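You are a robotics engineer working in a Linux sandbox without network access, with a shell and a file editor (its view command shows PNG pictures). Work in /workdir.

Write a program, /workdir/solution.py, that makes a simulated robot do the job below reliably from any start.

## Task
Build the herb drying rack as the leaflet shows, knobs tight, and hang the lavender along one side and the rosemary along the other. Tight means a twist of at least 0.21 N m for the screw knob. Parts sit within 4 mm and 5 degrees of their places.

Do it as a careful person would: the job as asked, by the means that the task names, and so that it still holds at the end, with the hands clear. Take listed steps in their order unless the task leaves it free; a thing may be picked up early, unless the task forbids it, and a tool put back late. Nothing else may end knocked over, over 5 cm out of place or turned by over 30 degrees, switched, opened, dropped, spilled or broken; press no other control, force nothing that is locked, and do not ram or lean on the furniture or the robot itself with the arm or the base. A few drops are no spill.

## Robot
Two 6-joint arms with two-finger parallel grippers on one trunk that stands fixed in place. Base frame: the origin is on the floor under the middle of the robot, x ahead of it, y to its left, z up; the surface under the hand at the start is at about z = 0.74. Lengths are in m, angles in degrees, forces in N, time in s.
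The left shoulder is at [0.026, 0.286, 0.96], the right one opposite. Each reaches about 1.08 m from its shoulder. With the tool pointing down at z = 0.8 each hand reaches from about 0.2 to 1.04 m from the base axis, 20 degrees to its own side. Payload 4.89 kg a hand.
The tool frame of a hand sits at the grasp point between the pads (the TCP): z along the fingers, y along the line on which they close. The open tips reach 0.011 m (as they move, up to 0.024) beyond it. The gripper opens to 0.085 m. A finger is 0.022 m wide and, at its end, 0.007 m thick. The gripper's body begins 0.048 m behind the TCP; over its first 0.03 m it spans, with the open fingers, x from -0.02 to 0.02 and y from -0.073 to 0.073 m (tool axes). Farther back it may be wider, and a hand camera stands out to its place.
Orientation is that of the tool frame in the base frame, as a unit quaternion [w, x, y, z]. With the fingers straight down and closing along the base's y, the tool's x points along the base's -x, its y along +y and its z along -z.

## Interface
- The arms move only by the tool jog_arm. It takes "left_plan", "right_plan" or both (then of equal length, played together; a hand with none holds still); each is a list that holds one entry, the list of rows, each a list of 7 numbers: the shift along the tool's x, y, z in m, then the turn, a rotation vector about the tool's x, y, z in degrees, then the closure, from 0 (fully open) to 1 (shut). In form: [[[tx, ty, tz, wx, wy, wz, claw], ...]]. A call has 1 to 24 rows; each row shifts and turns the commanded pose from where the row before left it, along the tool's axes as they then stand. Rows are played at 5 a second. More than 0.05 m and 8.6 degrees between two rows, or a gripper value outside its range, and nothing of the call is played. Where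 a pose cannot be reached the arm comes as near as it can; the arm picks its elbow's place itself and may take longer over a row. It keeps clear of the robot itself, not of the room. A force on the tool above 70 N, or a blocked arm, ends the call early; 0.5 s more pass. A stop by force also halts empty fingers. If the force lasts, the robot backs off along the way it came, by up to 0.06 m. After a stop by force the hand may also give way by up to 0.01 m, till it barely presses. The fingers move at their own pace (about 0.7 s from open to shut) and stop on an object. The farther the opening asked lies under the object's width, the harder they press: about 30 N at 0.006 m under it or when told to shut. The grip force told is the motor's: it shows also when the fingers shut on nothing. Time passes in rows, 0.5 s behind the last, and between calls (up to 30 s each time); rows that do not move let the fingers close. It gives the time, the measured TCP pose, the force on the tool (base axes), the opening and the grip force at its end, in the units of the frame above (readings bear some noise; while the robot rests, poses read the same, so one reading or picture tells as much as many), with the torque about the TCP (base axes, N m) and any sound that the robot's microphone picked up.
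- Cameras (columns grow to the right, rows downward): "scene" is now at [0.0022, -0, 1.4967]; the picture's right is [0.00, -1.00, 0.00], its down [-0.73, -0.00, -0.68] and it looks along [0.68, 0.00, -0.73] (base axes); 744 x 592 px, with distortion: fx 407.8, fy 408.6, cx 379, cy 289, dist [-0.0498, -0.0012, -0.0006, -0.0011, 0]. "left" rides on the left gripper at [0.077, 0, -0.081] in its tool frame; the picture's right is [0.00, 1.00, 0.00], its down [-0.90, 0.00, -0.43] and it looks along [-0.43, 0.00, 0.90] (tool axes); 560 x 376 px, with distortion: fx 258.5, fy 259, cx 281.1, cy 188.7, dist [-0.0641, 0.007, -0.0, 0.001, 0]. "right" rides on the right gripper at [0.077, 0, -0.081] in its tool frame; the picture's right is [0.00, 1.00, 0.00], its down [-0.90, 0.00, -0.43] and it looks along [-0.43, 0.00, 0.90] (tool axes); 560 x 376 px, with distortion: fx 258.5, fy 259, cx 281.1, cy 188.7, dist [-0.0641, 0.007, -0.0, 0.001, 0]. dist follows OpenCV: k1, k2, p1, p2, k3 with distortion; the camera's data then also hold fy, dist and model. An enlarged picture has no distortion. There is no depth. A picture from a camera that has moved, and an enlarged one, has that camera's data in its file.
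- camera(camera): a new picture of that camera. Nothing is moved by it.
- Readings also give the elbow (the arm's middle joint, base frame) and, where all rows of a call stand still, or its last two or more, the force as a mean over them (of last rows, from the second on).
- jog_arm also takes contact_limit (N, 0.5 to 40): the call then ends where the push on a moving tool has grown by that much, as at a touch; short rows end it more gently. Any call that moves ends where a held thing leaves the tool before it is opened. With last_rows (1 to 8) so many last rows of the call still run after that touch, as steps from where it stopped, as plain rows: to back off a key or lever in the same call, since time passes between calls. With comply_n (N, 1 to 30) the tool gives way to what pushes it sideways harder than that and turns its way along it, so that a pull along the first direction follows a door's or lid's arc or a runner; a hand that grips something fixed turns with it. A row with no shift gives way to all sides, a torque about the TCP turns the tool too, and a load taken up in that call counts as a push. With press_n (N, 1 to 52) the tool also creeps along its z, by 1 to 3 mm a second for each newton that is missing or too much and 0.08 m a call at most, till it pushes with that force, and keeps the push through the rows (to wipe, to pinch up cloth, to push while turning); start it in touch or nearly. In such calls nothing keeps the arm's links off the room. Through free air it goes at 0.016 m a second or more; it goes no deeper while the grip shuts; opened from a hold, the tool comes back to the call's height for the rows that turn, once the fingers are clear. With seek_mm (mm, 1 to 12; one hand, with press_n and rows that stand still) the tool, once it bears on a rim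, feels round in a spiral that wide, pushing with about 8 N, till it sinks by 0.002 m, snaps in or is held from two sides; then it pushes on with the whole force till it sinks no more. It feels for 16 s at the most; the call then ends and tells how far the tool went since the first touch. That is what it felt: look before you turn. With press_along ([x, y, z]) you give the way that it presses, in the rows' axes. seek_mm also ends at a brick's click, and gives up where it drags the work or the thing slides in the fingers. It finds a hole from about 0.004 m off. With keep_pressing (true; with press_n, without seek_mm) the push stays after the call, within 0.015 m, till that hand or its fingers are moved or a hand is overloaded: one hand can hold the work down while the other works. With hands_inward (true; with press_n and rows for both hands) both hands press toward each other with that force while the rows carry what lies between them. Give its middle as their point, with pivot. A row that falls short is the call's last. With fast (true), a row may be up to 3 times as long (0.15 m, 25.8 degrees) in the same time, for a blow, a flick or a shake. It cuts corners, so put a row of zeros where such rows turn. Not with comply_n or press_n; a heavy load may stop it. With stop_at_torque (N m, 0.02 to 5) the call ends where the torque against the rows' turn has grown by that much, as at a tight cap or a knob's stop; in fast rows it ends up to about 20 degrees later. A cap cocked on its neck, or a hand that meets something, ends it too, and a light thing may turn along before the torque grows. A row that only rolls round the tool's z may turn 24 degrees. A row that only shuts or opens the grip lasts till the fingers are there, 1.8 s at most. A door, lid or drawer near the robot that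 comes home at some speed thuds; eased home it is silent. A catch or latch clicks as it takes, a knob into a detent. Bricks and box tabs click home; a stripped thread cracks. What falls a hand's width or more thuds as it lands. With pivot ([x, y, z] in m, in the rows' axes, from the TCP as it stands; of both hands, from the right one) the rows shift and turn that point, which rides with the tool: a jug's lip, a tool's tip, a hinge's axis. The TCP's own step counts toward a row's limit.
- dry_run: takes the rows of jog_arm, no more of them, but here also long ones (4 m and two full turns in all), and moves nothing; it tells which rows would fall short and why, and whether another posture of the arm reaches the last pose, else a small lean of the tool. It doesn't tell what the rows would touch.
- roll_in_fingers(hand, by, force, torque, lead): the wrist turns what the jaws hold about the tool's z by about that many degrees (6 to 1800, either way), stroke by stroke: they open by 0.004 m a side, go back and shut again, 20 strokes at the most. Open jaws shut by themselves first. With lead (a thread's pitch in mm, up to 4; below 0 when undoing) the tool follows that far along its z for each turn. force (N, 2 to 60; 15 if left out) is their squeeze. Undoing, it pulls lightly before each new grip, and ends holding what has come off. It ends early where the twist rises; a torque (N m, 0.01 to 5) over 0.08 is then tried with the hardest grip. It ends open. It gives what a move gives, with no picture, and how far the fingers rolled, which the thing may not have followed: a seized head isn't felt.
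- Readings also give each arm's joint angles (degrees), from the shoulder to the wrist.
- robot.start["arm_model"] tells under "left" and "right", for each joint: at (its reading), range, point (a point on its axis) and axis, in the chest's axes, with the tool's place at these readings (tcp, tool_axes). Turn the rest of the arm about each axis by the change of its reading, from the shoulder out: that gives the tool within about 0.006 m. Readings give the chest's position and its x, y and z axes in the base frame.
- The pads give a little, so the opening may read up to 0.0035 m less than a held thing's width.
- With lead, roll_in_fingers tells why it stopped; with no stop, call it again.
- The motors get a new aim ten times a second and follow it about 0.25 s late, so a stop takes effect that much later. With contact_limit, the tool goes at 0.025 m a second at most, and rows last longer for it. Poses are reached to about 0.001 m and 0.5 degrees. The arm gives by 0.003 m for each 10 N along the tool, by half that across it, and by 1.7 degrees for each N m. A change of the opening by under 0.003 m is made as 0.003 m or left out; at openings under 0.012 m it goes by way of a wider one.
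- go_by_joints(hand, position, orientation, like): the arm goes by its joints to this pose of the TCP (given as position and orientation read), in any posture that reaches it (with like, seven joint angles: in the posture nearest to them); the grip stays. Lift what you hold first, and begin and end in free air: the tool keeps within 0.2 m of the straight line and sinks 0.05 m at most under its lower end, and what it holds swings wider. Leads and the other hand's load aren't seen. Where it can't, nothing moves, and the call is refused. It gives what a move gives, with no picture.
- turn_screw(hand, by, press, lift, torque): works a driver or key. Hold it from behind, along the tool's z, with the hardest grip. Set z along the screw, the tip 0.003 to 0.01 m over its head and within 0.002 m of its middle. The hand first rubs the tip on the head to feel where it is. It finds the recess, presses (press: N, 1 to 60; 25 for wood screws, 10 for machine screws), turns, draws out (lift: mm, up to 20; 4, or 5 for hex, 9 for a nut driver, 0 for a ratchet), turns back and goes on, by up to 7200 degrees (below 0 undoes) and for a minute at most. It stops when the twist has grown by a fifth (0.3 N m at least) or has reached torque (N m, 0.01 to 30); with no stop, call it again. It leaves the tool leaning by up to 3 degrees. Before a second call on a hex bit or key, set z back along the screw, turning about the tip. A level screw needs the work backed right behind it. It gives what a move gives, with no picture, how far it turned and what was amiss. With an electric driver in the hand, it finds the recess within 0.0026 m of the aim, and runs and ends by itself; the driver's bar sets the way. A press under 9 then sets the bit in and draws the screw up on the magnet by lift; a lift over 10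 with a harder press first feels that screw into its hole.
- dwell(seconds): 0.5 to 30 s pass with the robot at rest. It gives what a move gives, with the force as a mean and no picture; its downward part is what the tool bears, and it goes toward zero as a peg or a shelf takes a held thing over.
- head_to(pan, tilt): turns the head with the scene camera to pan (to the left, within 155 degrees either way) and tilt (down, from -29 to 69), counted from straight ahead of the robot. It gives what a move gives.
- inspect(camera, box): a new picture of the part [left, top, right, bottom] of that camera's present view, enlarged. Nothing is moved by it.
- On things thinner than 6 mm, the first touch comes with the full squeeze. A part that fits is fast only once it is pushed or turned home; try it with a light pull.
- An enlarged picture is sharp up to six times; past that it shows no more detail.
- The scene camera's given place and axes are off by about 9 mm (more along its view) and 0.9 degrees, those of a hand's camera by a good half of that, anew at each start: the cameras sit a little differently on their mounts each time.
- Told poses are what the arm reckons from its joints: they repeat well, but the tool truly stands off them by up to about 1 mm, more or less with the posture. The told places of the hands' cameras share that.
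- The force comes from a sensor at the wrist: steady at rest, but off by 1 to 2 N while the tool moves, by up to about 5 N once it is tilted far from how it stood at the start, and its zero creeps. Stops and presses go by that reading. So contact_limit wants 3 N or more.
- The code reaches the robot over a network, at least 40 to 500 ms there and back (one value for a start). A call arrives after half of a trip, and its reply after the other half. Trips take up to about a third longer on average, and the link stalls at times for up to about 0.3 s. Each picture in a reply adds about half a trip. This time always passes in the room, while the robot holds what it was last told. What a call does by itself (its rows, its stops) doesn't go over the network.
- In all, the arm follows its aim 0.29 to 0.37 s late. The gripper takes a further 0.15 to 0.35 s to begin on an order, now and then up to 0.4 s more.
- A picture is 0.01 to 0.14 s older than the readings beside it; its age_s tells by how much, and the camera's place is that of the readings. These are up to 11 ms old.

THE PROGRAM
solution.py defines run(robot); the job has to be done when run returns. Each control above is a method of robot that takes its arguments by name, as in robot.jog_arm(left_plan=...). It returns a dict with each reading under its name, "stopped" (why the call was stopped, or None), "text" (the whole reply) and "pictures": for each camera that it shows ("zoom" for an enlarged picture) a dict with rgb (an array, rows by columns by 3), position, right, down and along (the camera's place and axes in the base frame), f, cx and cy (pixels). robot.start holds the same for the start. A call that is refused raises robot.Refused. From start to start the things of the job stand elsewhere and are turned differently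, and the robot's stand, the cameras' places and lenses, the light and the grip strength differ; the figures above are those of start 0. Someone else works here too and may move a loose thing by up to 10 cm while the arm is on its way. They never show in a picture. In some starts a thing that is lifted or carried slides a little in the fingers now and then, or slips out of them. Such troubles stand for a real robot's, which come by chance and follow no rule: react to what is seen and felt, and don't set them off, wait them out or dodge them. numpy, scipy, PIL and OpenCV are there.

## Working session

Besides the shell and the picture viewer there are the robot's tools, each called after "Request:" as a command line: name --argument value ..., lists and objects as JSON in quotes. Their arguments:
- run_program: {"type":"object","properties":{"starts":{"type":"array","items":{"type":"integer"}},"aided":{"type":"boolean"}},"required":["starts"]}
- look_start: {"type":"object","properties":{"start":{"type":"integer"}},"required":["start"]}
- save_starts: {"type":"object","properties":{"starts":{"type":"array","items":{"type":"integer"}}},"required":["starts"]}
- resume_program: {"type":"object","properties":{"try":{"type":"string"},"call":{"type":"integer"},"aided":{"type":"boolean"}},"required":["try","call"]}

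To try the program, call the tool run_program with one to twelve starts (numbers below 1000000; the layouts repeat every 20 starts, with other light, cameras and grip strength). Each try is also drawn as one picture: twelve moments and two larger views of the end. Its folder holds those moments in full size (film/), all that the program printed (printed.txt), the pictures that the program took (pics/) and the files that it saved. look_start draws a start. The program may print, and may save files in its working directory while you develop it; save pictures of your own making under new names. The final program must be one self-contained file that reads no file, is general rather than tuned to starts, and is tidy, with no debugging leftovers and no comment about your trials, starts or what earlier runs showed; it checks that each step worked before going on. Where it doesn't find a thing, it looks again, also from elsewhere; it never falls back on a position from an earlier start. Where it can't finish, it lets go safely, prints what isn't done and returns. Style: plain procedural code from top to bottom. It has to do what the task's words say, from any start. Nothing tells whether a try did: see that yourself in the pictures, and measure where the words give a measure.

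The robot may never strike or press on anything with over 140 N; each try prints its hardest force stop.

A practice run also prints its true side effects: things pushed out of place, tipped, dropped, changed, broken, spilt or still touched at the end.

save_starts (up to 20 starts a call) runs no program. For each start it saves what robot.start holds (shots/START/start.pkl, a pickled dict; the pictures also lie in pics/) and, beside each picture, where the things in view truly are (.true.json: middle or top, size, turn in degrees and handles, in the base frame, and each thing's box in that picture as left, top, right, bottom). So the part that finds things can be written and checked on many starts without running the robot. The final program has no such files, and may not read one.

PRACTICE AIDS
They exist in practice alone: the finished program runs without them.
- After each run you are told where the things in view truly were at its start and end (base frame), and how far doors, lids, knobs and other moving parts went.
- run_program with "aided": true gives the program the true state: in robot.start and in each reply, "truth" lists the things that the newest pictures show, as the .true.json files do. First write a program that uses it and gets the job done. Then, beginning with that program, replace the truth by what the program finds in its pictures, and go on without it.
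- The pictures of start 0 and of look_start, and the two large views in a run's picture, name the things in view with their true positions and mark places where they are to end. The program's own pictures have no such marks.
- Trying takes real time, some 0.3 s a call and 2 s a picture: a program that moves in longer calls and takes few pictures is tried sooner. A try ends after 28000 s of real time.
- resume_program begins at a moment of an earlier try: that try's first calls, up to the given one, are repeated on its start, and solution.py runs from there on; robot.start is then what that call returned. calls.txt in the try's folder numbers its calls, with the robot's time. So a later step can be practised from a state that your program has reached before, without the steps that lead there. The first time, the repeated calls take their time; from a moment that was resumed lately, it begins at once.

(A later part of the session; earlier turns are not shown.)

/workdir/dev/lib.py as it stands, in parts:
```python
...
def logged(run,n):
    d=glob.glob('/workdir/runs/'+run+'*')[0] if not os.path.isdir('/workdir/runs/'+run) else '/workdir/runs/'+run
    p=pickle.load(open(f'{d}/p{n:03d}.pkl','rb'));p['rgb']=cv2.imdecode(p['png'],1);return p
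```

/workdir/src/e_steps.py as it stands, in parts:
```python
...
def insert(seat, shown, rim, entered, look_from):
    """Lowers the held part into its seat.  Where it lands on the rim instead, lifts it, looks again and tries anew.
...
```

```bash
cd /workdir; head -c 29000 src/e_steps.py
```

```text
def outline_of(kind):
    return {"base": base_outline, "dish": dish_outline, "post": post_outline, "rail": rail_outline,
            "knob": knob_outline}.get(kind, bunch_outline)


def resting(kind, x, y, yaw, floor):
    """The pose of a part that rests on a support at the height floor."""
    if kind in HERBS:
        return np.array([x, y, floor + COLLAR_RADIUS]), turn([0, 0, yaw]) @ turn([0, -93, 0])
    middle, half = EXTENTS[kind]
    return flat(x, y, floor + half[2] - middle[2], fold(yaw, 180, -30))


def worth(kind, score, x, y, yaw):
    """A find's score; more for a part of the rack on the tray, and none off the stretch from the table's front to
    the leaflet."""
    pose, half = S["tray"]
    place = within(pose, [x, y, 0])
    on_tray = kind in WIDTHS and kind not in HERBS and (np.abs(place) < half)[:2].all()
    return score * (1 + on_tray) * (-half[0] - 0.06 < place[0] < half[0] + LEAFLET_BEHIND_TRAY)


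def spot(pic, kind, low, high, floor, least=0.0):
    """The rough poses of the parts of a kind that the picture shows, the likeliest first."""
    found = search(pic, kind, low, high, floor)
    if kind == "dish":
        found += [(score / 2, *rest) for score, *rest in search(pic, "dish on grey", low, high, floor)
                  if all(gap(rest, other[1:]) > 0.04 for other in found)]
    found = sorted((entry for entry in found if worth(kind, *entry)), key=lambda entry: -worth(kind, *entry))
    log("spot", kind, [np.round(f, 3).tolist() for f in found[:6]])  #DBG
    return [resting(kind, *entry[1:], floor) for entry in found if entry[0] > least]


def survey():
    """A picture of the whole table from the scene camera."""
    park(*HANDS)
    return look("scene", corners((0.7, 0.05, S["table"]), (0.27, 0.6, 0)))


def find_tray(pic):
    """The pose and the half sizes of the blue tray of parts; its x points away from the robot."""
    grid = plan_grid(TABLE_LOW, TABLE_HIGH)
    blue = cv2.morphologyEx(np.uint8(plan_view(pic, "blue", grid, S["table"]) > 0.6), cv2.MORPH_OPEN, np.ones((2, 2)))
    shapes = cv2.findContours(cv2.dilate(blue, np.ones((7, 7))), cv2.RETR_EXTERNAL, cv2.CHAIN_APPROX_SIMPLE)[0]
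    if not shapes or max(map(cv2.contourArea, shapes)) * CELL ** 2 < 0.03:
        raise Trouble("the tray of parts is not in sight")
    box = cv2.boxPoints(cv2.minAreaRect(max(shapes, key=cv2.contourArea)))[:, ::-1] * CELL + grid[0, 0]
    pose = flat(*box.mean(0), 0, fold(np.degrees(np.arctan2(*(box[1] - box[0])[::-1])), 90))
    return pose, np.abs(within(pose, np.c_[box, np.zeros(4)])).max(0) - 3 * CELL


def support_under(kind):
    return S["table"] + TRAY_FLOOR * (kind != "base")


def note_parts(pic, kinds):
    for kind in kinds:
        S["seen"][kind] = spot(pic, kind, TABLE_LOW, TABLE_HIGH, support_under(kind))[:6]


def viewpoint(target, yaw, height, back):
    """A tool pose at a height over the target, and back from it so that the camera comes more nearly over it."""
    axes = down(yaw)
    return target - back * axes[:, 0] + height * UP, axes


def grasp_yaw(kind, part):
    if kind in HERBS:
        return np.degrees(np.arctan2(part[1][1, 2], part[1][0, 2]))
    return fold(yaw_of(part[1]), 90) if kind == "post" else fold(yaw_of(part[1]), 180, -30)


def measure(pic, kind, rough):
    """The exact pose of a resting part from its rough one, or None where its edges are not there.

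    The part may also lie on another one, and so be nearer to the camera.
    """
    sight = (rough[0] - pic["pose"][0]) / (rough[0] - pic["pose"][0])[2]
    starts = [(rough[0] + level * sight, rough[1]) for level in (0, 0.012, 0.026)]
    spreads = [0.005, 0.005, 0.002, 0.3, 0.3, 0.01 if kind == "knob" else 3]
    if kind in HERBS:
        spreads = [0.002, 0.003, 0.004, 3, 1, 0.01]
    elif kind == "post":
        starts = around(rough, [0], [0], [0], [0], [0], (0, 15, -15, 30, -30, 45))
    elif kind == "base":
        starts = around(rough, (0, -0.008, 0.008), [0])
    part, support = fit_part([pic], outline_of(kind), starts, spreads)
    return part if support > (0.62 if kind in ("base", "post") else 0.72) else None


def look_closely(hand, kind, guess):
    """Goes over a guessed pose and follows the part there till it is in plain view.  Gives its pose, or None."""
    height, back = {"base": (0.23, 0.0), "dish": (0.08, 0.04), "post": (0.07, 0.03), "rail": (0.13, 0.02),
                    "knob": (0.06, 0.05)}.get(kind, (0.1, 0.0))
    for _ in range(3):
        yaw = grasp_yaw(kind, guess)
        view = leaned(hand, viewpoint(guess[0], yaw, height, back))
        while clearance(view, opening(hand)) < 0.012:
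            view = leaned(hand, raised(view, 0.02))
        travel(hand, view, 0.27 if gap(tool(hand)[0], guess[0]) > 0.08 or clearance(tool(hand), OPEN) < 0.06 else 0)
        pic = S["view"] = look(hand)
        roughs = spot(pic, kind, guess[0] - 0.13, guess[0] + 0.13, support_under(kind), LEAST_SCORES[kind])[:5]
        roughs.sort(key=lambda rough: gap(rough[0], guess[0]))
        part = next(filter(None, (measure(pic, kind, rough) for rough in roughs)), None)
        if part is None:
            return None
        if gap(part[0], guess[0]) < 0.02 and (kind == "knob" or abs(fold(grasp_yaw(kind, part) - yaw, 360)) < 20):
            break
        guess = part
    return part


def locate(hand, kind):
    """Finds a loose part: where one was seen, else by a new look over the table, else by flying over it."""
    for stage in range(6):
        if stage == 1:
            note_parts(survey(), [kind])
        elif stage > 1:
            flyer, across = (("left", 0.3), ("left", 0.55), ("right", -0.2), ("right", -0.5))[stage - 2]
            park(*(other for other in HANDS if other != flyer))
            place = np.array([S["tray"][0][0][0] + 0.04, across, S["table"] + 0.33])
            travel(flyer, (place, down(-90 if flyer == "left" else 90)), 0.3)
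            note_parts(look(flyer), [kind])
            if flyer != hand:
                park(flyer)
        for _ in range(min(3, len(S["seen"][kind]))):
            guess = S["seen"][kind].pop(0)
            part = gap(guess[0], SHOULDERS[hand]) < 0.96 and look_closely(hand, kind, guess)
            if part:
                S["seen"][kind] = [other for other in S["seen"][kind] if gap(other[0], part[0]) > 0.025]
                S["last"] = part
                return part
    raise Missing(f"no loose {kind} can be found within reach")


# ------------------------------------------------------------------------------------------------------- getting ready

def begin(robot):
    lens = robot.start["pictures"]
    S.clear()
    S.update(robot=robot, reply=robot.start, lens=lens, scene=pose_of(lens["scene"]), table=TABLE, base=None,
             aim={}, claw={}, held={}, seen={}, placed={},
             bias={hand: (np.zeros(3), np.eye(3)) for hand in HANDS},
             error={camera: np.zeros(6) for camera in lens},
             grey={camera: grey_point(lens[camera]) for camera in lens})
    for hand in HANDS:
        S["aim"][hand] = tool(hand)
        set_opening(hand, 0.04)


def calibrate_on_pads(hand):
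    """Finds how the hand's camera sits on its mount from its view of the finger pads.  Gives that picture."""
    for _ in range(3):
        outline = at(tool(hand), pad_outline(opening(hand)))
        pic = look(hand, outline.reshape(-1, 1, 3) + corners((0, 0, 0), 0.006))
        outline, fits = at(pic["tool"], pad_outline(pic["opening"])), []
        for start in np.c_[np.mgrid[-1:2, -1:2, -1:2].reshape(3, -1).T * [0.005, 0.005, 0.007], np.zeros((27, 3))]:
            change, support, merit = fit_edges([pic], lambda v: [(outline, nudged(pic["told"], start + v))],
                                               [0.002, 0.002, 0.003, 0.4, 0.4, 0.4], past_fingers=False)
            fits.append((merit, support, start + change))
        _, support, error = max(fits, key=lambda fit: fit[0])
        log("pads", hand, round(support, 2), (error * [1e3, 1e3, 1e3, 1, 1, 1]).round(2))  #DBG
        if support > 0.8:
            S["error"][hand] = error
            return pic
        move(hand, (S["aim"][hand][0], turn([0, 0, -40]) @ S["aim"][hand][1]))
    raise Trouble(f"the {hand} camera does not show the finger pads clearly")


def calibrate_on_base(pads, base):
    """Refines the left camera's error and the base's pose from two opposite views.  Sets the table's height."""
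    views = []
    for yaw in (55, -95):
        travel("left", viewpoint(base[0], yaw, 0.23, 0.0), 0.26)
        views.append(look("left", at(base, corners((0, 0, 0), (0.18, 0.085, 0)))))
    S["error"]["left"], S["base"] = agree_on(pads, views, flat(*base[0], yaw_of(base[1])))
    S["table"] = S["base"][0][2] - BASE_SIZE[2]


def agree_on(pads, views, base):
    """The camera's error and the base's pose with which the picture of the pads and the views of the base agree."""
    pics, spreads = [pads] + views, np.array(MOUNT_SPREADS + [0.004, 0.004, 0.004, 1])
    outlines = [pad_outline(pads["opening"])] + [base_outline(within(base, view["pose"][0])) for view in views]
    alone = [pads["tool"]] + [fit_part([view], base_outline, around(base, (0, -0.004, 0.004), [0]),
                                       [0.003, 0.003, 0.002, 0.3, 0.3, 1])[0] for view in views]
    targets = [project(pic, at(pose, outline), nudged(pic["told"], S["error"]["left"]))
               for pic, pose, outline in zip(pics, alone, outlines)]

    def moved(v):
        return nudged(base, np.r_[v[6:9], 0, 0, v[9]])

    def model(v):
        return [(at(pads["tool"] if pic is pads else moved(v), outline), nudged(pic["told"], v[:6]))
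                for pic, outline in zip(pics, outlines)]

    def misses(shares):
        return np.concatenate([0.5 * (project(pic, *shape) - target).ravel()
                               for pic, shape, target in zip(pics, model(shares * spreads), targets)] + [shares])

    first = least_squares(misses, np.zeros(10)).x * spreads
    change, support, _ = fit_edges(pics, lambda v: model(first + v), spreads / 4, past_fingers=False)
    log("cal", ((first + change)[:6] * [1e3, 1e3, 1e3, 1, 1, 1]).round(2), round(support, 2), (1e3 * moved(first + change)[0]).round(1))  #DBG
    if support < 0.7:
        raise Trouble("the views of the base do not agree")
    return (first + change)[:6], moved(first + change)


def get_ready():
    """Looks the table over, calibrates the cameras and notes where the parts are."""
    pic = survey()
    S["tray"] = find_tray(pic)
    note_parts(pic, ["base"])
    calibrate_on_pads("right")
    pads = calibrate_on_pads("left")
    rough = list(S["seen"]["base"])
    calibrate_on_base(pads, locate("left", "base"))
    if rough and gap(rough[0][0], S["base"][0]) < 0.06:
        shift = S["base"][0] - rough[0][0]
        S["error"]["scene"][:3] += shift @ pic["pose"][1]
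        pic["pose"] = pic["pose"][0] + shift, pic["pose"][1]
        S["tray"] = find_tray(pic)
    note_parts(pic, WIDTHS)


def farthest_reach(base):
    """How far from the left shoulder the work on a rack with this base goes."""
    places = at(base, [(s * x, t * y, 0) for s in (-1, 1) for t in (-1, 1) for x, y in ((SOCKET_AT, 0), (0.08, 0.05))])
    return max(gap(place, SHOULDERS["left"]) for place in places)


def room_around(base):
    """The least distances from the base to the tray of parts, to the herbs' tray and to the trays' front."""
    tray, half = S["tray"]
    rim = at(base, frame((0, 0, 0), BASE_SIZE[0] / 2, BASE_SIZE[1] / 2, 30, 12, 0)[:, 0])
    herbs = [at(bunch, -z * UP) for kind in HERBS for bunch in S["seen"][kind][:4] for z in (0, 0.07, BUNCH_LENGTH)]
    on_tray = within(tray, rim)[:, :2]
    return np.array([(np.abs(on_tray) - half[:2]).max(1).min(),
                     min([np.linalg.norm(rim[:, :2] - herb[:2], axis=1).min() - 0.045 for herb in herbs], default=1.0),
                     on_tray[:, 0].min() + half[0]])


def bring_base_near():
    """Where the rack would stand beyond the left arm's reach, pulls the base nearer by the rib between its recesses."""
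    def moved(change):
        return base[0] + [change[0], change[1], 0], turn([0, 0, change[2]]) @ base[1]

    def cost(change):
        return np.hypot(*change[:2]) + abs(change[2]) / 300 + 5 * max(0, farthest_reach(moved(change)) - RACK_REACH + 0.02)

    base = S["base"]
    least = np.minimum(room_around(base) - 0.001, [0.025, 0.015, 0.0])
    changes = np.mgrid[-0.2:0.001:0.01, -0.04:0.2:0.01, -20:21:10].reshape(3, -1).T
    change = next(change for change in sorted(changes, key=cost)
                  if all((room_around(moved(share * change)) > least).all() for share in (0.5, 1)))
    log("shift", change, farthest_reach(base), farthest_reach(moved(change)), room_around(base), room_around(moved(change)))  #DBG
    if farthest_reach(base) < max(RACK_REACH, farthest_reach(moved(change)) + 0.005):
        return
    rib = base[0] + (tip_reach(0.02) - RECESS_DEPTH) * UP, down(fold(yaw_of(base[1]) + 90, 180))
    travel("left", raised(rib, 0.012), 0.26, width=0.02)
    feel("left", raised(rib, -0.004), step=0.003)
    if abs(tool("left")[0][2] - rib[0][2]) < 0.0035:
        move("left", raised(tool("left"), 0.0012))
        if 0.004 < grip("left", 0) < 0.012:
            hold = chain(inverse(S["aim"]["left"]), base)
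            feel("left", chain(moved(change), inverse(hold)), limit=18)
            base = chain(tool("left"), hold)
        grip("left", 0.025)
    S["seen"]["base"] = [flat(*base[0], yaw_of(base[1]))]
    find_base()


def find_base():
    """Finds the base anew.  What is mounted on it has gone along with it."""
    old, found = S["base"], locate("left", "base")
    S["base"] = flat(*found[0][:2], old[0][2], fold(yaw_of(found[1]), 180, yaw_of(old[1])))
    S["placed"] = {key: chain(S["base"], chain(inverse(old), part)) for key, part in S["placed"].items()}


# ------------------------------------------------------------------------------------------------ taking and holding

def holding(hand):
    """Whether the hand still has what it took."""
    return hand in S["held"] and opening(hand) > S["held"][hand]["least"]


def close_on(hand, kind, part, grasp, margin, outline):
    """Takes a part by a grasp that is given in the part's frame; herbs only gently.

    The part is measured once more on the way in.  With the view before, that gives its place in all directions.
    """
    width, asked = WIDTHS[kind], GENTLE_GRIP * (kind in HERBS)
    lead = 0.045 if kind == "post" else 0.028
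    before = drawn_back(chain(part, grasp), lead)
    travel(hand, before, S["aim"][hand][0][2] - S["table"], width=width + 2 * margin)
    size = 0.012 + np.minimum(EXTENTS[kind][1], [1, 1, 0.03])
    pics = [S["view"], look(hand, at(part, corners((0, 0, -0.01), size)))]
    tilt = 1.5 if outline is bunch_outline else 0.3 if kind in ("dish", "rail", "post") else 0.01
    part, support = fit_part(pics, outline, [part], [0.003] * 3 + [tilt, tilt, 0.01 if kind in ("knob", *HERBS) else 2])
    if support < 0.55:
        raise Trouble(f"the {kind} is no longer where it was seen")
    grasp = chain(part, grasp)
    if feel(hand, drawn_back(grasp, lead - 0.005), grasp):
        if np.linalg.norm(tool(hand)[0] - grasp[0]) > 0.004:
            move(hand, before)
            raise Trouble(f"the fingers met something on their way to the {kind}")
    least = width - (0.0033 if kind in HERBS else 0.0045)
    if not least < grip(hand, asked) < width + 0.003:
        grip(hand, width + 2 * margin)
        move(hand, before)
        raise Trouble(f"the fingers did not shut on the {kind}")
    place, axes = chain(inverse(tool(hand)), part)
    inside = place * [1, 0, 1], axes
    S["held"][hand] = {"kind": kind, "pose": inside, "taken": inside, "least": least, "from": tool(hand)}


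def let_go(hand, margin=0.005):
    grip(hand, WIDTHS[S["held"].pop(hand)["kind"]] + 2 * margin)


def take_from_above(kind, part, attempt=0):
    """The left hand takes a part that stands upright.  Later attempts vary the grasp."""
    vary = (0, 1, -1)[attempt % 3]
    yaw = vary * 60 if kind == "knob" else grasp_yaw(kind, part) if kind in ("dish", "post", "rail") else yaw_of(part[1])
    grasp = np.array([0.02 * vary * (kind in ("dish", "rail")), 0, tip_reach(WIDTHS[kind]) - DEPTHS[kind]]), down(0)
    spins = {"knob": (0, 45, -45, 90, -90, 135, -135, 180), "post": (0, -90, 90, 180)}.get(kind, (0, 180))
    for spin in spins:
        turned = flat(*part[0], yaw + spin)
        if kind in HERBS or clearance(chain(turned, grasp), WIDTHS[kind] + 0.01) > 0.002:
            outline = collar_outline if kind in HERBS else outline_of(kind)
            return close_on("left", kind, turned, grasp, 0.009 if kind == "post" else 0.0045, outline)
    raise Trouble(f"there is no room for the hand around the {kind}")


def take_bunch(kind):
    """The right hand lifts a bunch by the lower end of its collar and holds it out; the left takes the upper end."""
    lower_end = np.array([tip_reach(WIDTHS[kind]) - 0.0072, 0, -0.023]), np.array([[0, 0, -1], [0, -1, 0], [-1, 0, 0]])
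    close_on("right", kind, locate("right", kind), lower_end, 0.006, bunch_outline)
    tray, half = S["tray"]
    place = np.array([tray[0][0] - half[0] + 0.12, -0.2, S["table"] + 0.28])
    move("right", leaned("right", raised(S["aim"]["right"], 0.07)))
    travel("right", (place, turn([45, 0, 0]) @ down(90)), 0.2)
    if not holding("right"):
        raise Trouble(f"the {kind} slipped out of the fingers")
    bunch = chain(tool("right"), S["held"]["right"]["pose"])[0], turn([-45, 0, 0])
    travel("left", chain(bunch, viewpoint(0 * UP, 0, 0.045, 0.065)), 0.33, width=0.04)
    S["view"] = look("left", at(bunch, corners((0, 0, 0), 0.028)))
    starts = around(bunch, [0], (0, -0.006, 0.006), (0, -0.005))
    bunch, support = fit_part([S["view"]], collar_outline, starts, [0.002, 0.003, 0.0015, 0.01, 0.01, 0.01])
    if support < 0.55:
        raise Trouble(f"the {kind} is not as it should be in the right hand")
    close_on("left", kind, bunch, ((tip_reach(WIDTHS[kind]) - DEPTHS[kind]) * UP, down(0)), 0.006, collar_outline)
    inside = S["held"]["left"]["pose"][0], down(0)
    S["held"]["left"].update({"pose": inside, "taken": inside, "from": (S["spare"] + BUNCH_LENGTH * UP, down(0))})
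    let_go("right", 0.006)
    move("right", drawn_back(S["aim"]["right"], 0.12))


def holder_of(goal):
    """The pose of the left tool that puts its part at the goal."""
    return chain(goal, inverse(S["held"]["left"]["pose"]))


def carry(goal, height):
    check_grip()
    travel("left", holder_of(goal), height)
    check_grip()


def check_grip():
    if not holding("left"):
        raise Trouble("the part slipped out of the fingers")


def check_hold(pic):
    """Measures how the part now sits in the left hand, where it may have slid or swung, and what it hides."""
    held = S["held"]["left"]
    kind, was = held["kind"], chain(pic["tool"], held["taken"])
    outline, long = held_post_outline if kind == "post" else outline_of(kind), kind in ("dish", "post", "rail")
    starts = around(was, [0], [0], np.arange(0, -DEPTHS[kind], -0.004), [0], (0, 6, -6) if long else [0])
    part, support = fit_part([pic], outline, starts, [0.001, 0.0004, 0.0015, 0.3, 1.5 if long else 0.01, 0.3])
    box = corners(*EXTENTS[kind])
    if support > 0.55:
        slight = kind == "dish" and np.abs(at(part, box) - at(was, box)).max() < 0.0022
        held["pose"] = held["taken"] if slight else chain(inverse(pic["tool"]), part)
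    part = chain(pic["tool"], held["pose"])
    pic["held"] = covered(pic, [at(part, outline(within(part, pic["pose"][0]))[:, 0])])


def check_base(pic):
    """Makes sure that the base is where it was, and finds it anew where it is not."""
    base, support = fit_part([pic], base_outline, [S["base"]], lying(0.003, 0.5))
    if support < 0.6:
        S["seen"]["base"] = [S["base"]]
        find_base()
        raise Trouble("the base was not where it had been")
    return base


def set_down(goal, above):
    """Lowers the held part to above its goal, lines it up, and goes on till it touches.  Gives how high it then is."""
    pose, held = holder_of(goal), S["held"]["left"]
    foot = -POST_LENGTH * UP * (held["kind"] == "post")
    if not feel("left", raised(pose, above), limit=4.0):
        for _ in range(4):
            move("left", raised(pose, above))
            miss = (at(goal, foot) - at(chain(tool("left"), held["pose"]), foot)) * [1, 1, 0]
            log("miss", (1e3 * miss).round(1))  #DBG
            if np.linalg.norm(miss) < 0.0006:
                break
            pose = pose[0] + 0.6 * miss, pose[1]
        feel("left", raised(S["aim"]["left"], -above - 0.005), limit=3.0)
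    check_grip()
    log("set_down", (1e3 * (at(chain(tool("left"), held["pose"]), foot) - at(goal, foot))).round(1))  #DBG
    return tool("left")[0][2] - pose[0][2]


def insert(seat, shown, rim, entered, look_from):
    """Lowers the held part into its seat.  Where it lands on the rim instead, lifts it, looks again and tries anew.

    seat(picture) gives the goal; shown are the points to look at; rim, entered and look_from are heights over the goal.
    """
    for x, y in ((0, 0), (0, 0), (1, 0), (-1, 0), (0, 1), (0, -1), (2, 0), (-2, 0)):
        pic = look("left", shown)
        check_hold(pic)
        goal = seat(pic)
        if set_down((at(goal, (0.0012 * x, 0.0012 * y, 0)), goal[1]), rim + 0.005) < entered:
            return goal
        move("left", raised(S["aim"]["left"], look_from - rim))
    raise Trouble(f"the {S['held']['left']['kind']} does not go into its seat")


def on_base(base, x, z, period, middle):
    """A pose on the base's long axis, turned as near to the yaw middle as the part's symmetry allows."""
    return flat(*at(base, (x, 0, z)), fold(yaw_of(base[1]), period, middle))


def confirm(kind, which, part, support, goal, far, tilted):
    """Notes a part as placed where it sits at its goal; else it is the first to be taken again."""
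    log("confirm", kind, which, (1e3 * within(goal, part[0])).round(1), turn_between(goal[1], part[1]).round(1), round(support, 2))  #DBG
    if support < 0.5 or np.linalg.norm(part[0] - goal[0]) > far or lean_of(part[1]) > tilted:
        S["last"] = part
        if support > 0.5 and kind not in ("post", "knob"):
            take_from_above(kind, part)
            move("left", raised(S["aim"]["left"], 0.01))
        raise Trouble(f"the {kind} does not sit in its place")
    S["placed"][kind, which] = part


# ---------------------------------------------------------------------------------------------------------- the steps

def set_dish(kind, side):
    def recess(base):
        return on_base(base, side * RECESS_AT, DISH_SIZE[2] - RECESS_DEPTH, 180, -30)

    carry(raised(recess(S["base"]), 0.035), 0.26)
    goal = insert(lambda pic: recess(check_base(pic)), None, RECESS_DEPTH, 0.0027, 0.035)
    let_go("left")
    travel("left", viewpoint(goal[0], yaw_of(goal[1]), 0.1, 0.02), 0.09)
    S["view"] = look("left")
    dish, support = fit_part([S["view"]], dish_outline, [goal], [0.002, 0.002, 0.002, 2, 2, 2])
    confirm(kind, side, dish, support, goal, 0.003, 2)


def set_post(kind, side):
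    def socket(base):
        return on_base(base, side * SOCKET_AT, POST_LENGTH - SOCKET_DEPTH, 90, 0)

    start, goal = S["aim"]["left"], socket(S["base"])
    way = np.linspace(start[0], goal[0], 30)
    others = [pose for (what, _), pose in S["placed"].items() if what == "post"] or S["seen"]["post"][:1]
    in_the_way = any(gap(place, other[0]) < 0.05 for place in way for other in others)
    move("left", leaned("left", raised(start, 0.04)))
    carry(raised(goal, SOCKET_DEPTH + 0.018), 0.41 if in_the_way else 0.27)
    goal = insert(lambda pic: socket(check_base(pic)), at(goal, corners((0, 0, -0.06), (0.02, 0.02, 0.125))),
                  SOCKET_DEPTH - 0.0007, 0.009, SOCKET_DEPTH + 0.018)
    let_go("left", 0.009)
    travel("left", viewpoint(goal[0], yaw_of(goal[1]), 0.07, 0.02), 0.26)
    confirm(kind, side, *measure_post(goal), goal, 0.006, 2.5)


def measure_post(post):
    pic = look("left", at(post, corners((0, 0, -0.03), (0.02, 0.02, 0.06))))
    return fit_part([pic], post_outline, [post], [0.003, 0.003, 0.001, 0.5, 0.5, 2])


def measure_rail(rail):
    """Looks at the mounted rail from above."""
    travel("left", viewpoint(rail[0], fold(yaw_of(rail[1]) + 90, 180), 0.1, 0.0), 0.29)
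    S["view"] = look("left")
    return fit_part([S["view"]], rail_outline, around(rail, [0], (0, -0.006, 0.006)), [0.003, 0.003, 0.002, 1, 1, 2])


def set_rail(kind, which):
    tips = [at(S["placed"]["post", side], STUD_LENGTH * UP) for side in (-1, 1)]
    yaw = fold(np.degrees(np.arctan2(*(tips[1] - tips[0])[1::-1])), 180, -30)
    goal = flat(*(np.mean(tips, 0) + (RAIL_SIZE[2] - STUD_LENGTH) * UP), yaw)
    carry(raised(goal, 0.045), 0.29)
    insert(lambda pic: goal, None, STUD_LENGTH, 0.007, 0.045)
    let_go("left")
    confirm(kind, which, *measure_rail(goal), goal, 0.005, 2.0)


def tighten():
    """Rolls the knob in the left hand till it is tight, then rises and unwinds the wrist."""
    S["held"].pop("left")
    wound, tight = S["reply"]["left_joint angles"][-1], False
    for _ in range(5):
        S["reply"] = S["robot"].roll_in_fingers(hand="left", by=1800, lead=1.0, torque=KNOB_TORQUE)
        log_move("left", "roll")  #DBG
        tight = "torque asked" in (S["reply"]["stopped"] or "")
        if S["reply"]["stopped"]:
            break
    S["aim"]["left"] = tool("left")
    set_opening("left", 0.045)
    unwind = (S["reply"]["left_joint angles"][-1] - wound) / 15
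    play({"left": [[0, 0, -0.015, 0, 0, 0]] * 2 + [[0, 0, 0, 0, 0, unwind]] * 15 + [[0.0] * 6]})
    return tight


def set_knob(kind, side):
    def on_stud(pic):
        rail, support = fit_part([pic], rail_end_outline(side), [S["placed"]["rail", 0]], lying(0.003, 1))
        if support < 0.4:
            remeasure_rack()
            raise Trouble("the rail was not where it had been")
        post = flat(*at(rail, (side * SOCKET_AT, 0, -RAIL_SIZE[2])), 0)
        stud, support = fit_part([pic], stud_outline, [post], [0.0007, 0.0007, 0.0001, 0.01, 0.01, 0.01])
        return raised(stud if support > 0.6 else post, RAIL_SIZE[2] + KNOB_HEIGHT)

    goal = flat(*at(S["placed"]["rail", 0], (side * SOCKET_AT, 0, KNOB_HEIGHT)), 0)
    carry(raised(goal, 0.04), 0.29)
    goal = insert(on_stud, at(goal, corners((0, 0, 0.005), (0.03, 0.035, 0.04))), STUD_LENGTH - RAIL_SIZE[2] + 0.0005,
                  0.009, 0.04)
    tight = tighten()
    close_view = look("left", at(goal, corners((0, 0, -0.01), (0.03, 0.03, 0.02))))
    remeasure_rack()
    log("rail on base", (1e3 * within(S["base"], S["placed"]["rail", 0][0])).round(1), round(fold(yaw_of(S["placed"]["rail", 0][1]) - yaw_of(S["base"][1]), 180), 2))  #DBG
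    goal = flat(*at(S["placed"]["rail", 0], (side * SOCKET_AT, 0, KNOB_HEIGHT)), 0)
    knob, support = fit_part([close_view, S["view"]], knob_outline, [goal], [0.002, 0.002, 0.003, 0.01, 0.01, 0.01])
    confirm(kind, side, knob, support, goal, 0.004 * tight, 3.0)


def remeasure_rack():
    rail, support = measure_rail(S["placed"]["rail", 0])
    if support < 0.5:
        raise Missing("the rail is no longer where it was mounted")
    S["placed"]["rail", 0] = rail


def hang(kind, which):
    side, slot = which

    def pocket(rail):
        place = at(rail, (side * slot, side * POCKET_AT, COLLAR_LENGTH - POCKET_DEPTH))
        return flat(*place, fold(yaw_of(rail[1]) + 90, 180))

    def look_at_slot():
        pic = look("left", at(chain(tool("left"), S["held"]["left"]["pose"]), corners((0, 0, -0.01), (0.04, 0.05, 0.015))))
        check_hold(pic)
        rail, support = fit_part([pic], rail_outline, [S["placed"]["rail", 0]], lying(0.0015, 0.2))
        return pocket(rail if support > 0.45 else S["placed"]["rail", 0])

    def beside(pose, distance):
        return pose[0] + distance * side * S["placed"]["rail", 0][1][:, 1] + 0.0095 * UP, pose[1]

    goal = pocket(S["placed"]["rail", 0])
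    if np.linalg.norm(chain(tool("left"), S["held"]["left"]["pose"])[0] - beside(goal, 0)[0]) > 0.008:
        carry(beside(goal, 0.04), 0.395 if gap(tool("left")[0], goal[0]) > 0.05 else 0)
        goal = look_at_slot()
        move("left", holder_of(beside(goal, 0.026)))
        if feel("left", holder_of(beside(goal, 0)), limit=3.0):
            move("left", holder_of(beside(goal, 0.04)))
            raise Trouble(f"the {kind} does not go into its slot")
    goal = look_at_slot()
    set_down(goal, 0.007)
    let_go("left", 0.004)
    pics = []
    for back in (0.0, 0.06):
        move("left", leaned("left", viewpoint(goal[0], yaw_of(goal[1]), 0.05, back)), width=0.04)
        pics.append(look("left", at(goal, corners((0, 0, -0.005), (0.025, 0.025, 0.01)))))
    S["view"] = pics[-1]
    bunch, support = fit_part(pics, collar_outline, [goal], [0.003, 0.002, 0.002, 1, 1, 0.01])
    confirm(kind, which, bunch, support, goal
```

```bash
cd /workdir; tail -c +29001 src/e_steps.py; cat src/z_debug.py
```

```text
, 0.0028, 8.0)


def withdraw():
    """After a step that went wrong: opens empty fingers and draws back each hand that is down at its work."""
    for hand in HANDS:
        S["aim"][hand] = tool(hand)
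        if hand in S["held"] and not holding(hand):
            let_go(hand)
    if "right" in S["held"]:
        if "left" not in S["held"] and np.linalg.norm(tool("left")[0] - tool("right")[0]) < 0.2:
            move("left", drawn_back(S["aim"]["left"], 0.1))
        put_back("right")


def put_back(hand):
    """Lays what the hand holds where it was taken from."""
    source = S["held"][hand]["from"]
    travel(hand, raised(source, 0.04), 0.3)
    feel(hand, source)
    let_go(hand)
    move(hand, leaned(hand, raised(S["aim"][hand], 0.06)))


def install(step, kind, which):
    """Fetches a part and puts it in its place, with new attempts where something goes wrong."""
    for attempt in range(10):
        try:
            log("==", kind, which, attempt, S["reply"]["time"])  #DBG
            if attempt:
                withdraw()
            if "left" not in S["held"]:
                S["seen"][kind][:0] = [S.pop("last")] if "last" in S else []
                if kind in HERBS:
                    take_bunch(kind)
                else:
                    take_from_above(kind, locate("left", kind), attempt)
                    S.setdefault("spare", S["last"][0] - DISH_SIZE[2] * UP)
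            step(kind, which)
            S.pop("last", None)
            return
        except Trouble as why:
            print(f"Trying again: {why}.")
            log("TROUBLE", why)  #DBG
    raise Missing(f"a {kind} could not be put in its place")


def repeat(step):
    for _ in range(3):
        try:
            return step()
        except Trouble as why:
            print(f"Trying again: {why}.")
            log("TROUBLE", why)  #DBG
            last = why
    raise last


def build():
    repeat(get_ready)
    for _ in range(3):
        repeat(bring_base_near)
    S.pop("last")
    save_state("ready")  #DBG
    ends = sorted((-1, 1), key=lambda side: -gap(at(S["base"], (side * SOCKET_AT, 0, 0)), SHOULDERS["left"]))
    for step, kind in ((set_dish, "dish"), (set_post, "post")):
        for side in ends:
            install(step, kind, side)
    install(set_rail, "rail", 0)
    save_state("rail")  #DBG
    for side in (-1, 1):
        install(set_knob, "knob", side)
    save_state("knobs")  #DBG
    hang_herbs()


def hang_herbs():
    rail = S["placed"]["rail", 0]
    far = max((-1, 1), key=lambda side: gap(at(rail, (0, side * 0.05, 0)), SHOULDERS["left"]))
    for kind, side in zip(HERBS, (far, -far)):
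        for slot in SLOTS_AT:
            install(hang, kind, (side, slot))


def give_up():
    """Puts down what the hands still hold."""
    withdraw()
    if "left" in S["held"]:
        put_back("left")


def run(robot):
    begin(robot)
    try:
        build()
        print("The rack is built and the herbs are hung.")
    except (Trouble, Missing, robot.Refused) as why:
        log("FAILED", why)  #DBG
        print(f"Not finished: {why}.")
        repeat(give_up)
    park(*HANDS)
import pickle, os, time
LOG = open("log.txt", "w")
np.set_printoptions(suppress=True, linewidth=200)
def log(*a):
    print(*a, file=LOG, flush=True)
def log_move(hand, options):
    r = S["reply"]; p, R = tool(hand)
    extra = [l[:110] for l in r["text"].split("\n") if not l.startswith(("left_", "right_", "time", "chest", "head", "left joints", "right joints"))]
    log(f"  t={r['time']:.0f} {hand[0]} p={(p * 1e3).round(1)} z={np.degrees(R[:2, 2]).round(1)} yaw={yaw_of(R):.1f} F={r[hand + '_wrist_force']} w={r[hand + '_grip_width'] * 1e3:.1f} g={r[hand + '_gripper_force']:.0f}", options or "", extra or "")
def log_pic(pic):
    S["n"] = S.get("n", 0) + 1; pic["n"] = S["n"]
    d = {k: v for k, v in pic.items() if k != "rgb"}
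    d["png"] = cv2.imencode(".png", pic["rgb"])[1]; d["table"] = S.get("table")
    pickle.dump(d, open(f"p{S['n']:03d}.pkl", "wb")); log(f"pic {S['n']} {pic['camera']} f={pic['f']:.0f}")
def log_fit(pics, uvs, good, seen):
    k = 0; out = []
    for pic, uv in zip(pics, uvs):
        out.append((pic["n"], uv[:, 0].astype(np.float32), good[k:k + len(uv)], seen[k:k + len(uv)])); k += len(uv)
    with open("fits.pkl", "ab") as f: pickle.dump(out, f)
def save_state(tag):
    pickle.dump({k: v for k, v in S.items() if k not in ("robot",)}, open(f"state_{tag}.pkl", "wb"))
    log(f"STATE {tag} t={S['reply']['time']}")

def log_truth(reply):
    old = S.get("truth") or []
    t = reply.get("truth") or []
    if isinstance(t, dict): t = t.get("things", [])
    S["truth"] = t
    with open("truth.pkl", "ab") as f: pickle.dump((S.get("n", 0) + 1, S["reply"]["time"], t), f)
KIND = {"base": "base", "dish": "dish", "post": "post", "held": "post", "stud": "post", "rail": "rail", "outline": "rail", "knob": "knob", "collar": "lavender", "bunch": "lavender", "lying": "post"}
def log_job(pics, outline, starts, spreads, part, support, merit):
    name = outline.__name__; kind = KIND[name.split("_")[0]]; extra = ""
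    side = outline.__closure__[0].cell_contents if outline.__closure__ else None
    things = [t for t in S.get("truth") or [] if ("bunch" if kind == "lavender" else kind) in t["name"] and "centre" in t]
    middle = at(part, EXTENTS[kind][0]); true = None
    if things:
        true = min(things, key=lambda t: np.linalg.norm(middle - t["centre"]))
        extra = f"err={(1e3 * (middle - true['centre'])).round(1)} tilt={true.get('tilt')}"
    with open("jobs.pkl", "ab") as f: pickle.dump(dict(pics=[p["n"] for p in pics], poses=[p["pose"] for p in pics], held=[p.get("held") is not None for p in pics], name=name, side=side, starts=starts, spreads=spreads, part=part, support=support, merit=merit, true=true, placed=dict(S["placed"]), kind=kind), f)
    log(f"FIT {[p['n'] for p in pics]} {name} sup={support:.2f} m={merit:.0f} at={(part[0] * 1e3).round(1)} yaw={yaw_of(part[1]):.1f} d={(1e3 * within(starts[0], part[0])).round(1)} {turn_between(starts[0][1], part[1]).round(1)} {extra}")
```

```bash
cd /workdir; cat dev/lib.py; cat dev/lg.sh; cat dev/ov.py; for s in 42 44 48; do echo "=== $s"; grep -n -E "^==|TROUBLE|FAILED" runs/014_start$s/log.txt | head -30; done
```

```text
import pickle,json,cv2,numpy as np,glob,sys,os
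G={}
def load(parts='a_head b_motion c_vision d_finding'):
    src=''.join(open(f'/workdir/src/{p}.py').read() for p in parts.split() if os.path.exists(f'/workdir/src/{p}.py'))
    G.update(log=lambda *a:None,log_fit=lambda *a:None,log_pic=lambda *a:None,log_move=lambda *a:None)
    exec(compile(src,'src','exec'),G); return G
def shot(s,cam):
    st=pickle.load(open(f'/workdir/shots/{s}/start.pkl','rb'));p=st['pictures'][cam]
    K=np.array([[p['f'],0,p['cx']],[0,p.get('fy',p['f']),p['cy']],[0,0,1]]);K2=K.copy();K2[1,1]=p['f']
    rgb=cv2.undistort(p['rgb'],K,np.array(p['dist']),None,K2)
    pose=(np.array(p['position']),np.array([p['right'],p['down'],p['along']]).T)
    return dict(camera=cam,told=pose,pose=pose,rgb=rgb,f=p['f'],middle=np.array([p['cx'],p['cy']])),json.load(open(f'/workdir/shots/{s}/pics/000_{cam}.true.json'))['things']
def logged(run,n):
    d=glob.glob('/workdir/runs/'+run+'*')[0] if not os.path.isdir('/workdir/runs/'+run) else '/workdir/runs/'+run
    p=pickle.load(open(f'{d}/p{n:03d}.pkl','rb'));p['rgb']=cv2.imdecode(p['png'],1);return p
#!/bin/bash
# lg.sh run 'from' nlines [width]
awk -v a="$2" 'index($0,a){f=1} f' /workdir/runs/$1/log.txt | sed -e "s/; the commanded pose.*//" -e "s/{'contact_limit': \([0-9.]*\)}/L\1/" -e "s/stopped in row \([0-9]*\) (\(left\|right\) hand): the force on the tool changed by as much as was asked/TOUCH\1/" -e 's/_outline//' -e 's/  */ /g' | head -$3 | cut -c1-${4:-150}
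"""ov.py run cols n1 n2 ... : montage of pictures with their fits"""
import sys,pickle,cv2,numpy as np,glob,os
d=glob.glob('/workdir/runs/'+sys.argv[1]+'*')[0] if not os.path.isdir(sys.argv[1]) else sys.argv[1];cols=int(sys.argv[2]);fits={}
if os.path.exists(d+'/fits.pkl'):
  with open(d+'/fits.pkl','rb') as f:
    while True:
        try:
            for n,uv,g,s in pickle.load(f): fits.setdefault(n,[]).append((uv,g,s))
        except EOFError: break
ims=[]
for a in sys.argv[3:]:
    n=int(a.rstrip('r'));p=pickle.load(open(f'{d}/p{n:03d}.pkl','rb'));im=cv2.imdecode(p['png'],1)[...,::-1].copy()
    for uv,g,s in ([] if a.endswith('r') else fits.get(n,[])[-3:]):
        for q,a1,b in zip(uv,g,s):
            if np.abs(q).max()<3000: cv2.circle(im,(int(q[0]*16),int(q[1]*16)),16,(0,255,0) if a1 else (0,0,255) if b else (255,160,0),-1,cv2.LINE_AA,4)
    if im.shape[1]!=560: im=cv2.resize(im,(473,376),interpolation=cv2.INTER_AREA);im=np.pad(im,((0,0),(0,87),(0,0)))
    im=cv2.resize(im,(560,376));cv2.putText(im,str(n),(3,14),0,.5,(0,255,255),1);ims.append(im)
while len(ims)%cols: ims.append(0*ims[0])
cv2.imwrite('/tmp/a.png',np.vstack([np.hstack(ims[i:i+cols]) for i in range(0,len(ims),cols)]))
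=== 42
31:== dish 1 0 27.2
55:== dish -1 0 65.5
79:== post 1 0 88.0
104:TROUBLE the post does not sit in its place
105:== post 1 1 112.4
163:== post -1 0 156.7
216:FAILED no loose post can be found within reach
=== 44
40:== dish 1 0 62.3
64:== dish -1 0 92.3
94:== post 1 0 125.3
125:== post -1 0 157.6
150:TROUBLE the post does not sit in its place
151:== post -1 1 183.2
191:FAILED no loose post can be found within reach
=== 48
41:== dish 1 0 68.8
65:== dish -1 0 99.0
89:== post 1 0 127.7
114:TROUBLE the post does not sit in its place
115:== post 1 1 154.6
125:TROUBLE there is no room for the hand around the post
126:== post 1 2 159.6
244:TROUBLE the post does not go into its seat
245:== post 1 3 261.1
346:TROUBLE the post does not go into its seat
347:== post 1 4 344.0
460:TROUBLE the post does not go into its seat
461:== post 1 5 436.3
534:TROUBLE the post does not sit in its place
535:== post 1 6 496.7
562:TROUBLE there is no room for the hand around the post
563:== post 1 7 518.7
599:TROUBLE the post is no longer where it was seen
600:== post 1 8 554.0
643:TROUBLE the post is no longer where it was seen
644:== post 1 9 590.4
728:FAILED no loose post can be found within reach
```

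```bash
cd /workdir; for s in 41 42 44 46 47 48 49 50 51 52 53; do echo "=== $s"; awk '/^== post/{p=1} /^== rail/{p=0} p' runs/014_start$s/log.txt | grep -E "FIT.*(held_post|base_outline)|set_down|TROUBLE|^==" | head -8 | cut -c1-200; done
```

```text
=== 41
== post 1 0 111.2
FIT [21] held_post_outline sup=0.92 m=16 at=[737.2 130.3 973. ] yaw=20.2 d=[ 1.1 -0.  -0.4] [ 0.   0.2 -0. ] err=[ 1.9  0.6 -0. ] tilt=0
FIT [21] base_outline sup=0.97 m=9 at=[619.2  86.4 769. ] yaw=20.4 d=[0.3 0.4 0.1] [ 0. -0.  0.] err=[ 1.2  1.4 -1. ] tilt=0
set_down [ 0.  -0.1  0.5]
== post -1 0 145.9
FIT [26] held_post_outline sup=0.95 m=14 at=[501.9  42.2 972.3] yaw=20.2 d=[ 1.2  0.1 -0.3] [ 0.1  0.2 -0. ] err=[ 1.6  1.2 -1.7] tilt=0
FIT [26] base_outline sup=1.00 m=10 at=[624.1  87.7 769.2] yaw=20.4 d=[ 5.4 -0.1  0.2] [ 0.  0. -0.] err=[ 6.1  2.7 -0.8] tilt=0
set_down [ 0.5 -0.2 22.7]
=== 42
== post 1 0 88.0
FIT [17] held_post_outline sup=0.73 m=14 at=[553.6 -74.7 947.6] yaw=-15.9 d=[  0.5  -0.2 -24. ] [ 0.2 -1.8 -0. ] err=[  3.2  -1.3 -24.4] tilt=0
FIT [17] base_outline sup=1.00 m=13 at=[586.4  47.1 768.5] yaw=-106.1 d=[-0.1 -0.8 -0.2] [ 0. -0.  0.] err=[-1.6  0.1 -1.5] tilt=0
set_down [ 0.6  0.7 -0.7]
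TROUBLE the post does not sit in its place
== post 1 1 112.4
FIT [22] held_post_outline sup=0.97 m=14 at=[552.1 -74.3 976.9] yaw=-16.3 d=[ 0.7 -0.2 -0.1] [-0.1  0.5  0. ] err=[ 0.4 -0.2 -0.1] tilt=0
FIT [22] base_outline sup=1.00 m=12 at=[586.5  47.  768.7] yaw=-106.1 d=[-0.  -0.7  0. ] [-0. -0. -0.] err=[-1.5  0.  -1.3] tilt=0
=== 44
== post 1 0 125.3
FIT [18] held_post_outline sup=0.95 m=15 at=[792.4  29.2 972.9] yaw=-0.8 d=[ 0.9  0.1 -0.1] [-0.1  0.4 -0. ] err=[ 1.7 -0.  -1.1] tilt=0
FIT [18] base_outline sup=1.00 m=9 at=[665.6  31.3 768.9] yaw=-0.9 d=[0.4 0.1 0.1] [-0.  -0.   0.1] err=[ 0.6  0.3 -1.1] tilt=0
set_down [ 0.8 -0.2 -0.5]
== post -1 0 157.6
FIT [22] held_post_outline sup=0.75 m=15 at=[539.6  32.8 948.8] yaw=-0.9 d=[  0.1  -0.1 -23.2] [ 0.1 -1.5  0. ] err=[  3.8   0.2 -23.1] tilt=0
FIT [22] base_outline sup=1.00 m=12 at=[665.6  31.4 769. ] yaw=-1.0 d=[0.4 0.3 0.2] [ 0.  0. -0.] err=[ 0.6  0.4 -1. ] tilt=0
set_down [ 0.5 -0.3  0.6]
=== 46
== post 1 0 111.2
FIT [18] held_post_outline sup=1.00 m=13 at=[720.5 -75.1 970.3] yaw=7.7 d=[ 0.7 -0.2 -1. ] [-0.2  0.2  0. ] err=[ 1.2 -0.4 -2.7] tilt=0
FIT [18] base_outline sup=1.00 m=12 at=[703.7  49.6 768.2] yaw=-82.2 d=[-0.2  0.7 -0. ] [ 0. -0.  0.] err=[-0.3 -0.4 -1.8] tilt=0
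set_down [ 0.9  0.2 -0.2]
== post -1 0 139.9
TROUBLE the left hand was stopped: stopped in row 2 (left hand): the held thing left the tool; the commanded pose is now the measured one
== post -1 1 151.0
FIT [24] held_post_outline sup=0.97 m=13 at=[686.7 174.3 972. ] yaw=7.7 d=[1.1 0.  0.2] [-0.   0.4 -0. ] err=[ 1.2 -0.6 -1. ] tilt=0
=== 47
== post 1 0 95.3
FIT [18] held_post_outline sup=0.89 m=13 at=[681.5 -45.3 972.5] yaw=3.9 d=[ 0.3 -0.1  0.1] [-0.1 -0.1 -0. ] err=[-0.4 -0.6 -1.5] tilt=0
FIT [18] base_outline sup=1.00 m=11 at=[672.8  80.6 768. ] yaw=-86.2 d=[0.1 0.  0.1] [ 0. -0. -0.] err=[-0.2 -0.4 -2. ] tilt=0
set_down [-0.1 -0.1  0.3]
== post -1 0 121.9
FIT [22] held_post_outline sup=0.73 m=14 at=[663.8 205.6 944.4] yaw=4.1 d=[ -0.2  -0.2 -27.7] [-0.2 -0.4  0. ] err=[ -1.3  -0.6 -29.6] tilt=0
FIT [22] base_outline sup=1.00 m=10 at=[672.9  80.6 767.9] yaw=-86.2 d=[0.1 0.1 0. ] [-0. -0. -0.] err=[-0.1 -0.4 -2.1] tilt=0
set_down [-0.7  1.8 -4.8]
=== 48
== post 1 0 127.7
FIT [18] held_post_outline sup=0.79 m=14 at=[793.2  18.8 951.8] yaw=-8.2 d=[  1.   -0.2 -22.3] [ 0.1 -1.7  0. ] err=[  3.5  -0.9 -23.2] tilt=0
FIT [18] base_outline sup=0.93 m=9 at=[668.2  37.1 769.9] yaw=-8.2 d=[ 0.3 -0.2  0. ] [-0.  -0.   0.1] err=[ 0.2 -0.9 -0.1] tilt=0
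set_down [-0.5  0.1 -1. ]
TROUBLE the post does not sit in its place
== post 1 1 154.6
TROUBLE there is no room for the hand around the post
== post 1 2 159.6
=== 49
== post 1 0 98.1
FIT [18] held_post_outline sup=1.00 m=13 at=[744.8  17.  973.7] yaw=-7.9 d=[1.5 0.  0.4] [0.  0.6 0. ] err=[ 0.7 -1.  -1.3] tilt=0
FIT [18] base_outline sup=0.93 m=8 at=[618.7  35.2 768.9] yaw=-8.3 d=[ 0.4  0.  -0. ] [0. 0. 0.] err=[ 0.7 -0.8 -1.1] tilt=0
set_down [-0.  -0.3 -0. ]
== post -1 0 124.2
FIT [22] held_post_outline sup=0.92 m=13 at=[494.   54.  972.9] yaw=-8.4 d=[ 0.7 -0.2 -0.1] [0.1 0.4 0. ] err=[ 1.2 -1.  -1.1] tilt=0
FIT [22] base_outline sup=1.00 m=8 at=[623.8  35.1 769. ] yaw=-8.3 d=[5.5 0.6 0.1] [ 0.  0. -0.] err=[ 5.8 -0.9 -1. ] tilt=0
set_down [-0.6  0.4 22.8]
=== 50
== post 1 0 125.7
FIT [20] held_post_outline sup=0.79 m=13 at=[753.4  15.1 952.3] yaw=-5.2 d=[  0.9  -0.2 -20.3] [ 0.1 -1.7  0. ] err=[  2.7   0.  -21.6] tilt=0
FIT [20] base_outline sup=0.98 m=14 at=[764.2 140.9 768.6] yaw=-95.1 d=[-0.1  0.8 -0.2] [ 0. -0.  0.] err=[ 0.2 -0.1 -1.4] tilt=0
set_down [ 0.3 -0.1  2.8]
TROUBLE the post does not sit in its place
== post 1 1 158.2
FIT [25] held_post_outline sup=0.82 m=12 at=[753.8  14.5 956.4] yaw=-5.1 d=[  0.9  -0.1 -18.7] [ 0.2 -1.1 -0. ] err=[  3.2   0.  -20.6] tilt=0
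FIT [25] base_outline sup=1.00 m=14 at=[764.2 140.8 768.5] yaw=-95.0 d=[ 0.1  0.9 -0.3] [-0.  -0.   0.1] err=[ 0.2 -0.2 -1.5] tilt=0
=== 51
== post 1 0 96.0
FIT [17] held_post_outline sup=0.72 m=14 at=[599.5   6.8 950.5] yaw=-11.3 d=[  0.5   0.1 -23.7] [ 0.1 -1.8 -0. ] err=[  3.1  -0.6 -23.5] tilt=0
FIT [17] base_outline sup=0.98 m=16 at=[624.1 130.6 770.1] yaw=-101.5 d=[-0.3  0.4  0. ] [ 0. -0. -0.] err=[0.1 0.6 0.1] tilt=0
set_down [-0.4 -0.6 -0.8]
TROUBLE the post does not sit in its place
== post 1 1 127.4
FIT [22] held_post_outline sup=0.71 m=13 at=[599.7   6.  957.2] yaw=-11.5 d=[  0.6  -0.1 -21.2] [-0.1 -0.  -0. ] err=[ -0.2  -0.2 -19.8] tilt=0
FIT [22] base_outline sup=1.00 m=15 at=[623.7 130.3 770. ] yaw=-101.5 d=[ 0.1  0.  -0.1] [ 0. -0. -0.] err=[-0.3  0.3  0. ] tilt=0
=== 52
== post 1 0 85.8
FIT [17] held_post_outline sup=0.86 m=12 at=[ 681.5 -107.4  961.7] yaw=-3.0 d=[  1.   -0.1 -11.3] [ 0.3 -0.5 -0. ] err=[  3.4   0.7 -14.3] tilt=0
FIT [17] base_outline sup=0.85 m=12 at=[687.9  18.8 768.5] yaw=-93.0 d=[ 0.   0.2 -0.2] [-0.  -0.   0.1] err=[-0.1 -0.2 -1.5] tilt=0
set_down [-0.4 -0.7 10.5]
FIT [18] held_post_outline sup=0.81 m=13 at=[ 679.5 -107.   951.7] yaw=-2.9 d=[  0.5  -0.1 -19.4] [ 0.4 -1.4 -0. ] err=[  3.9   0.2 -22.3] tilt=1
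FIT [18] base_outline sup=0.90 m=12 at=[687.6  18.9 768.6] yaw=-93.1 d=[-0.1 -0.1 -0. ] [-0. -0.  0.] err=[-0.4 -0.1 -1.4] tilt=0
set_down [ 1.5 -1.5  2.2]
TROUBLE the post does not sit in its place
=== 53
== post 1 0 90.5
FIT [18] held_post_outline sup=0.76 m=13 at=[748.1 -43.  952.4] yaw=6.2 d=[  0.2  -0.  -21.2] [ 0.1 -1.7 -0. ] err=[  2.6   1.5 -21.5] tilt=0
FIT [18] base_outline sup=1.00 m=12 at=[734.8  82.2 769.5] yaw=-84.0 d=[-0.1  0.3  0. ] [-0.  -0.  -0.1] err=[-0.2  1.2 -0.5] tilt=0
set_down [-1.1 -0.6  1.7]
TROUBLE the post does not sit in its place
== post 1 1 120.4
FIT [23] held_post_outline sup=0.97 m=13 at=[747.9 -43.  974.7] yaw=6.2 d=[ 0.8  0.1 -0.1] [ 0.3  1.1 -0. ] err=[-0.1  0.8 -2.3] tilt=0
FIT [23] base_outline sup=1.00 m=11 at=[734.5  82.2 769.5] yaw=-83.9 d=[-0.1  0.   0. ] [ 0.  -0.   0.1] err=[-0.5  1.2 -0.5] tilt=0
```

```bash
cd /workdir; python3 - <<'E'
import pickle,cv2,numpy as np,sys
sys.path.insert(0,'dev')
from lib import *
ims=[]
for r,n in (('014_start42',17),('014_start42',22),('014_start41',26),('014_start52',17)):
    p=logged(r,n); ims.append(cv2.resize(p['rgb'][...,::-1],None,fx=1.5,fy=1.5))
cv2.imwrite('/tmp/b.png',np.vstack([np.hstack(ims[:2]),np.hstack(ims[2:])]))
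E
python3 dev/ov.py /workdir/runs/014_start42 2 17 22
```

```text
(no output)
```

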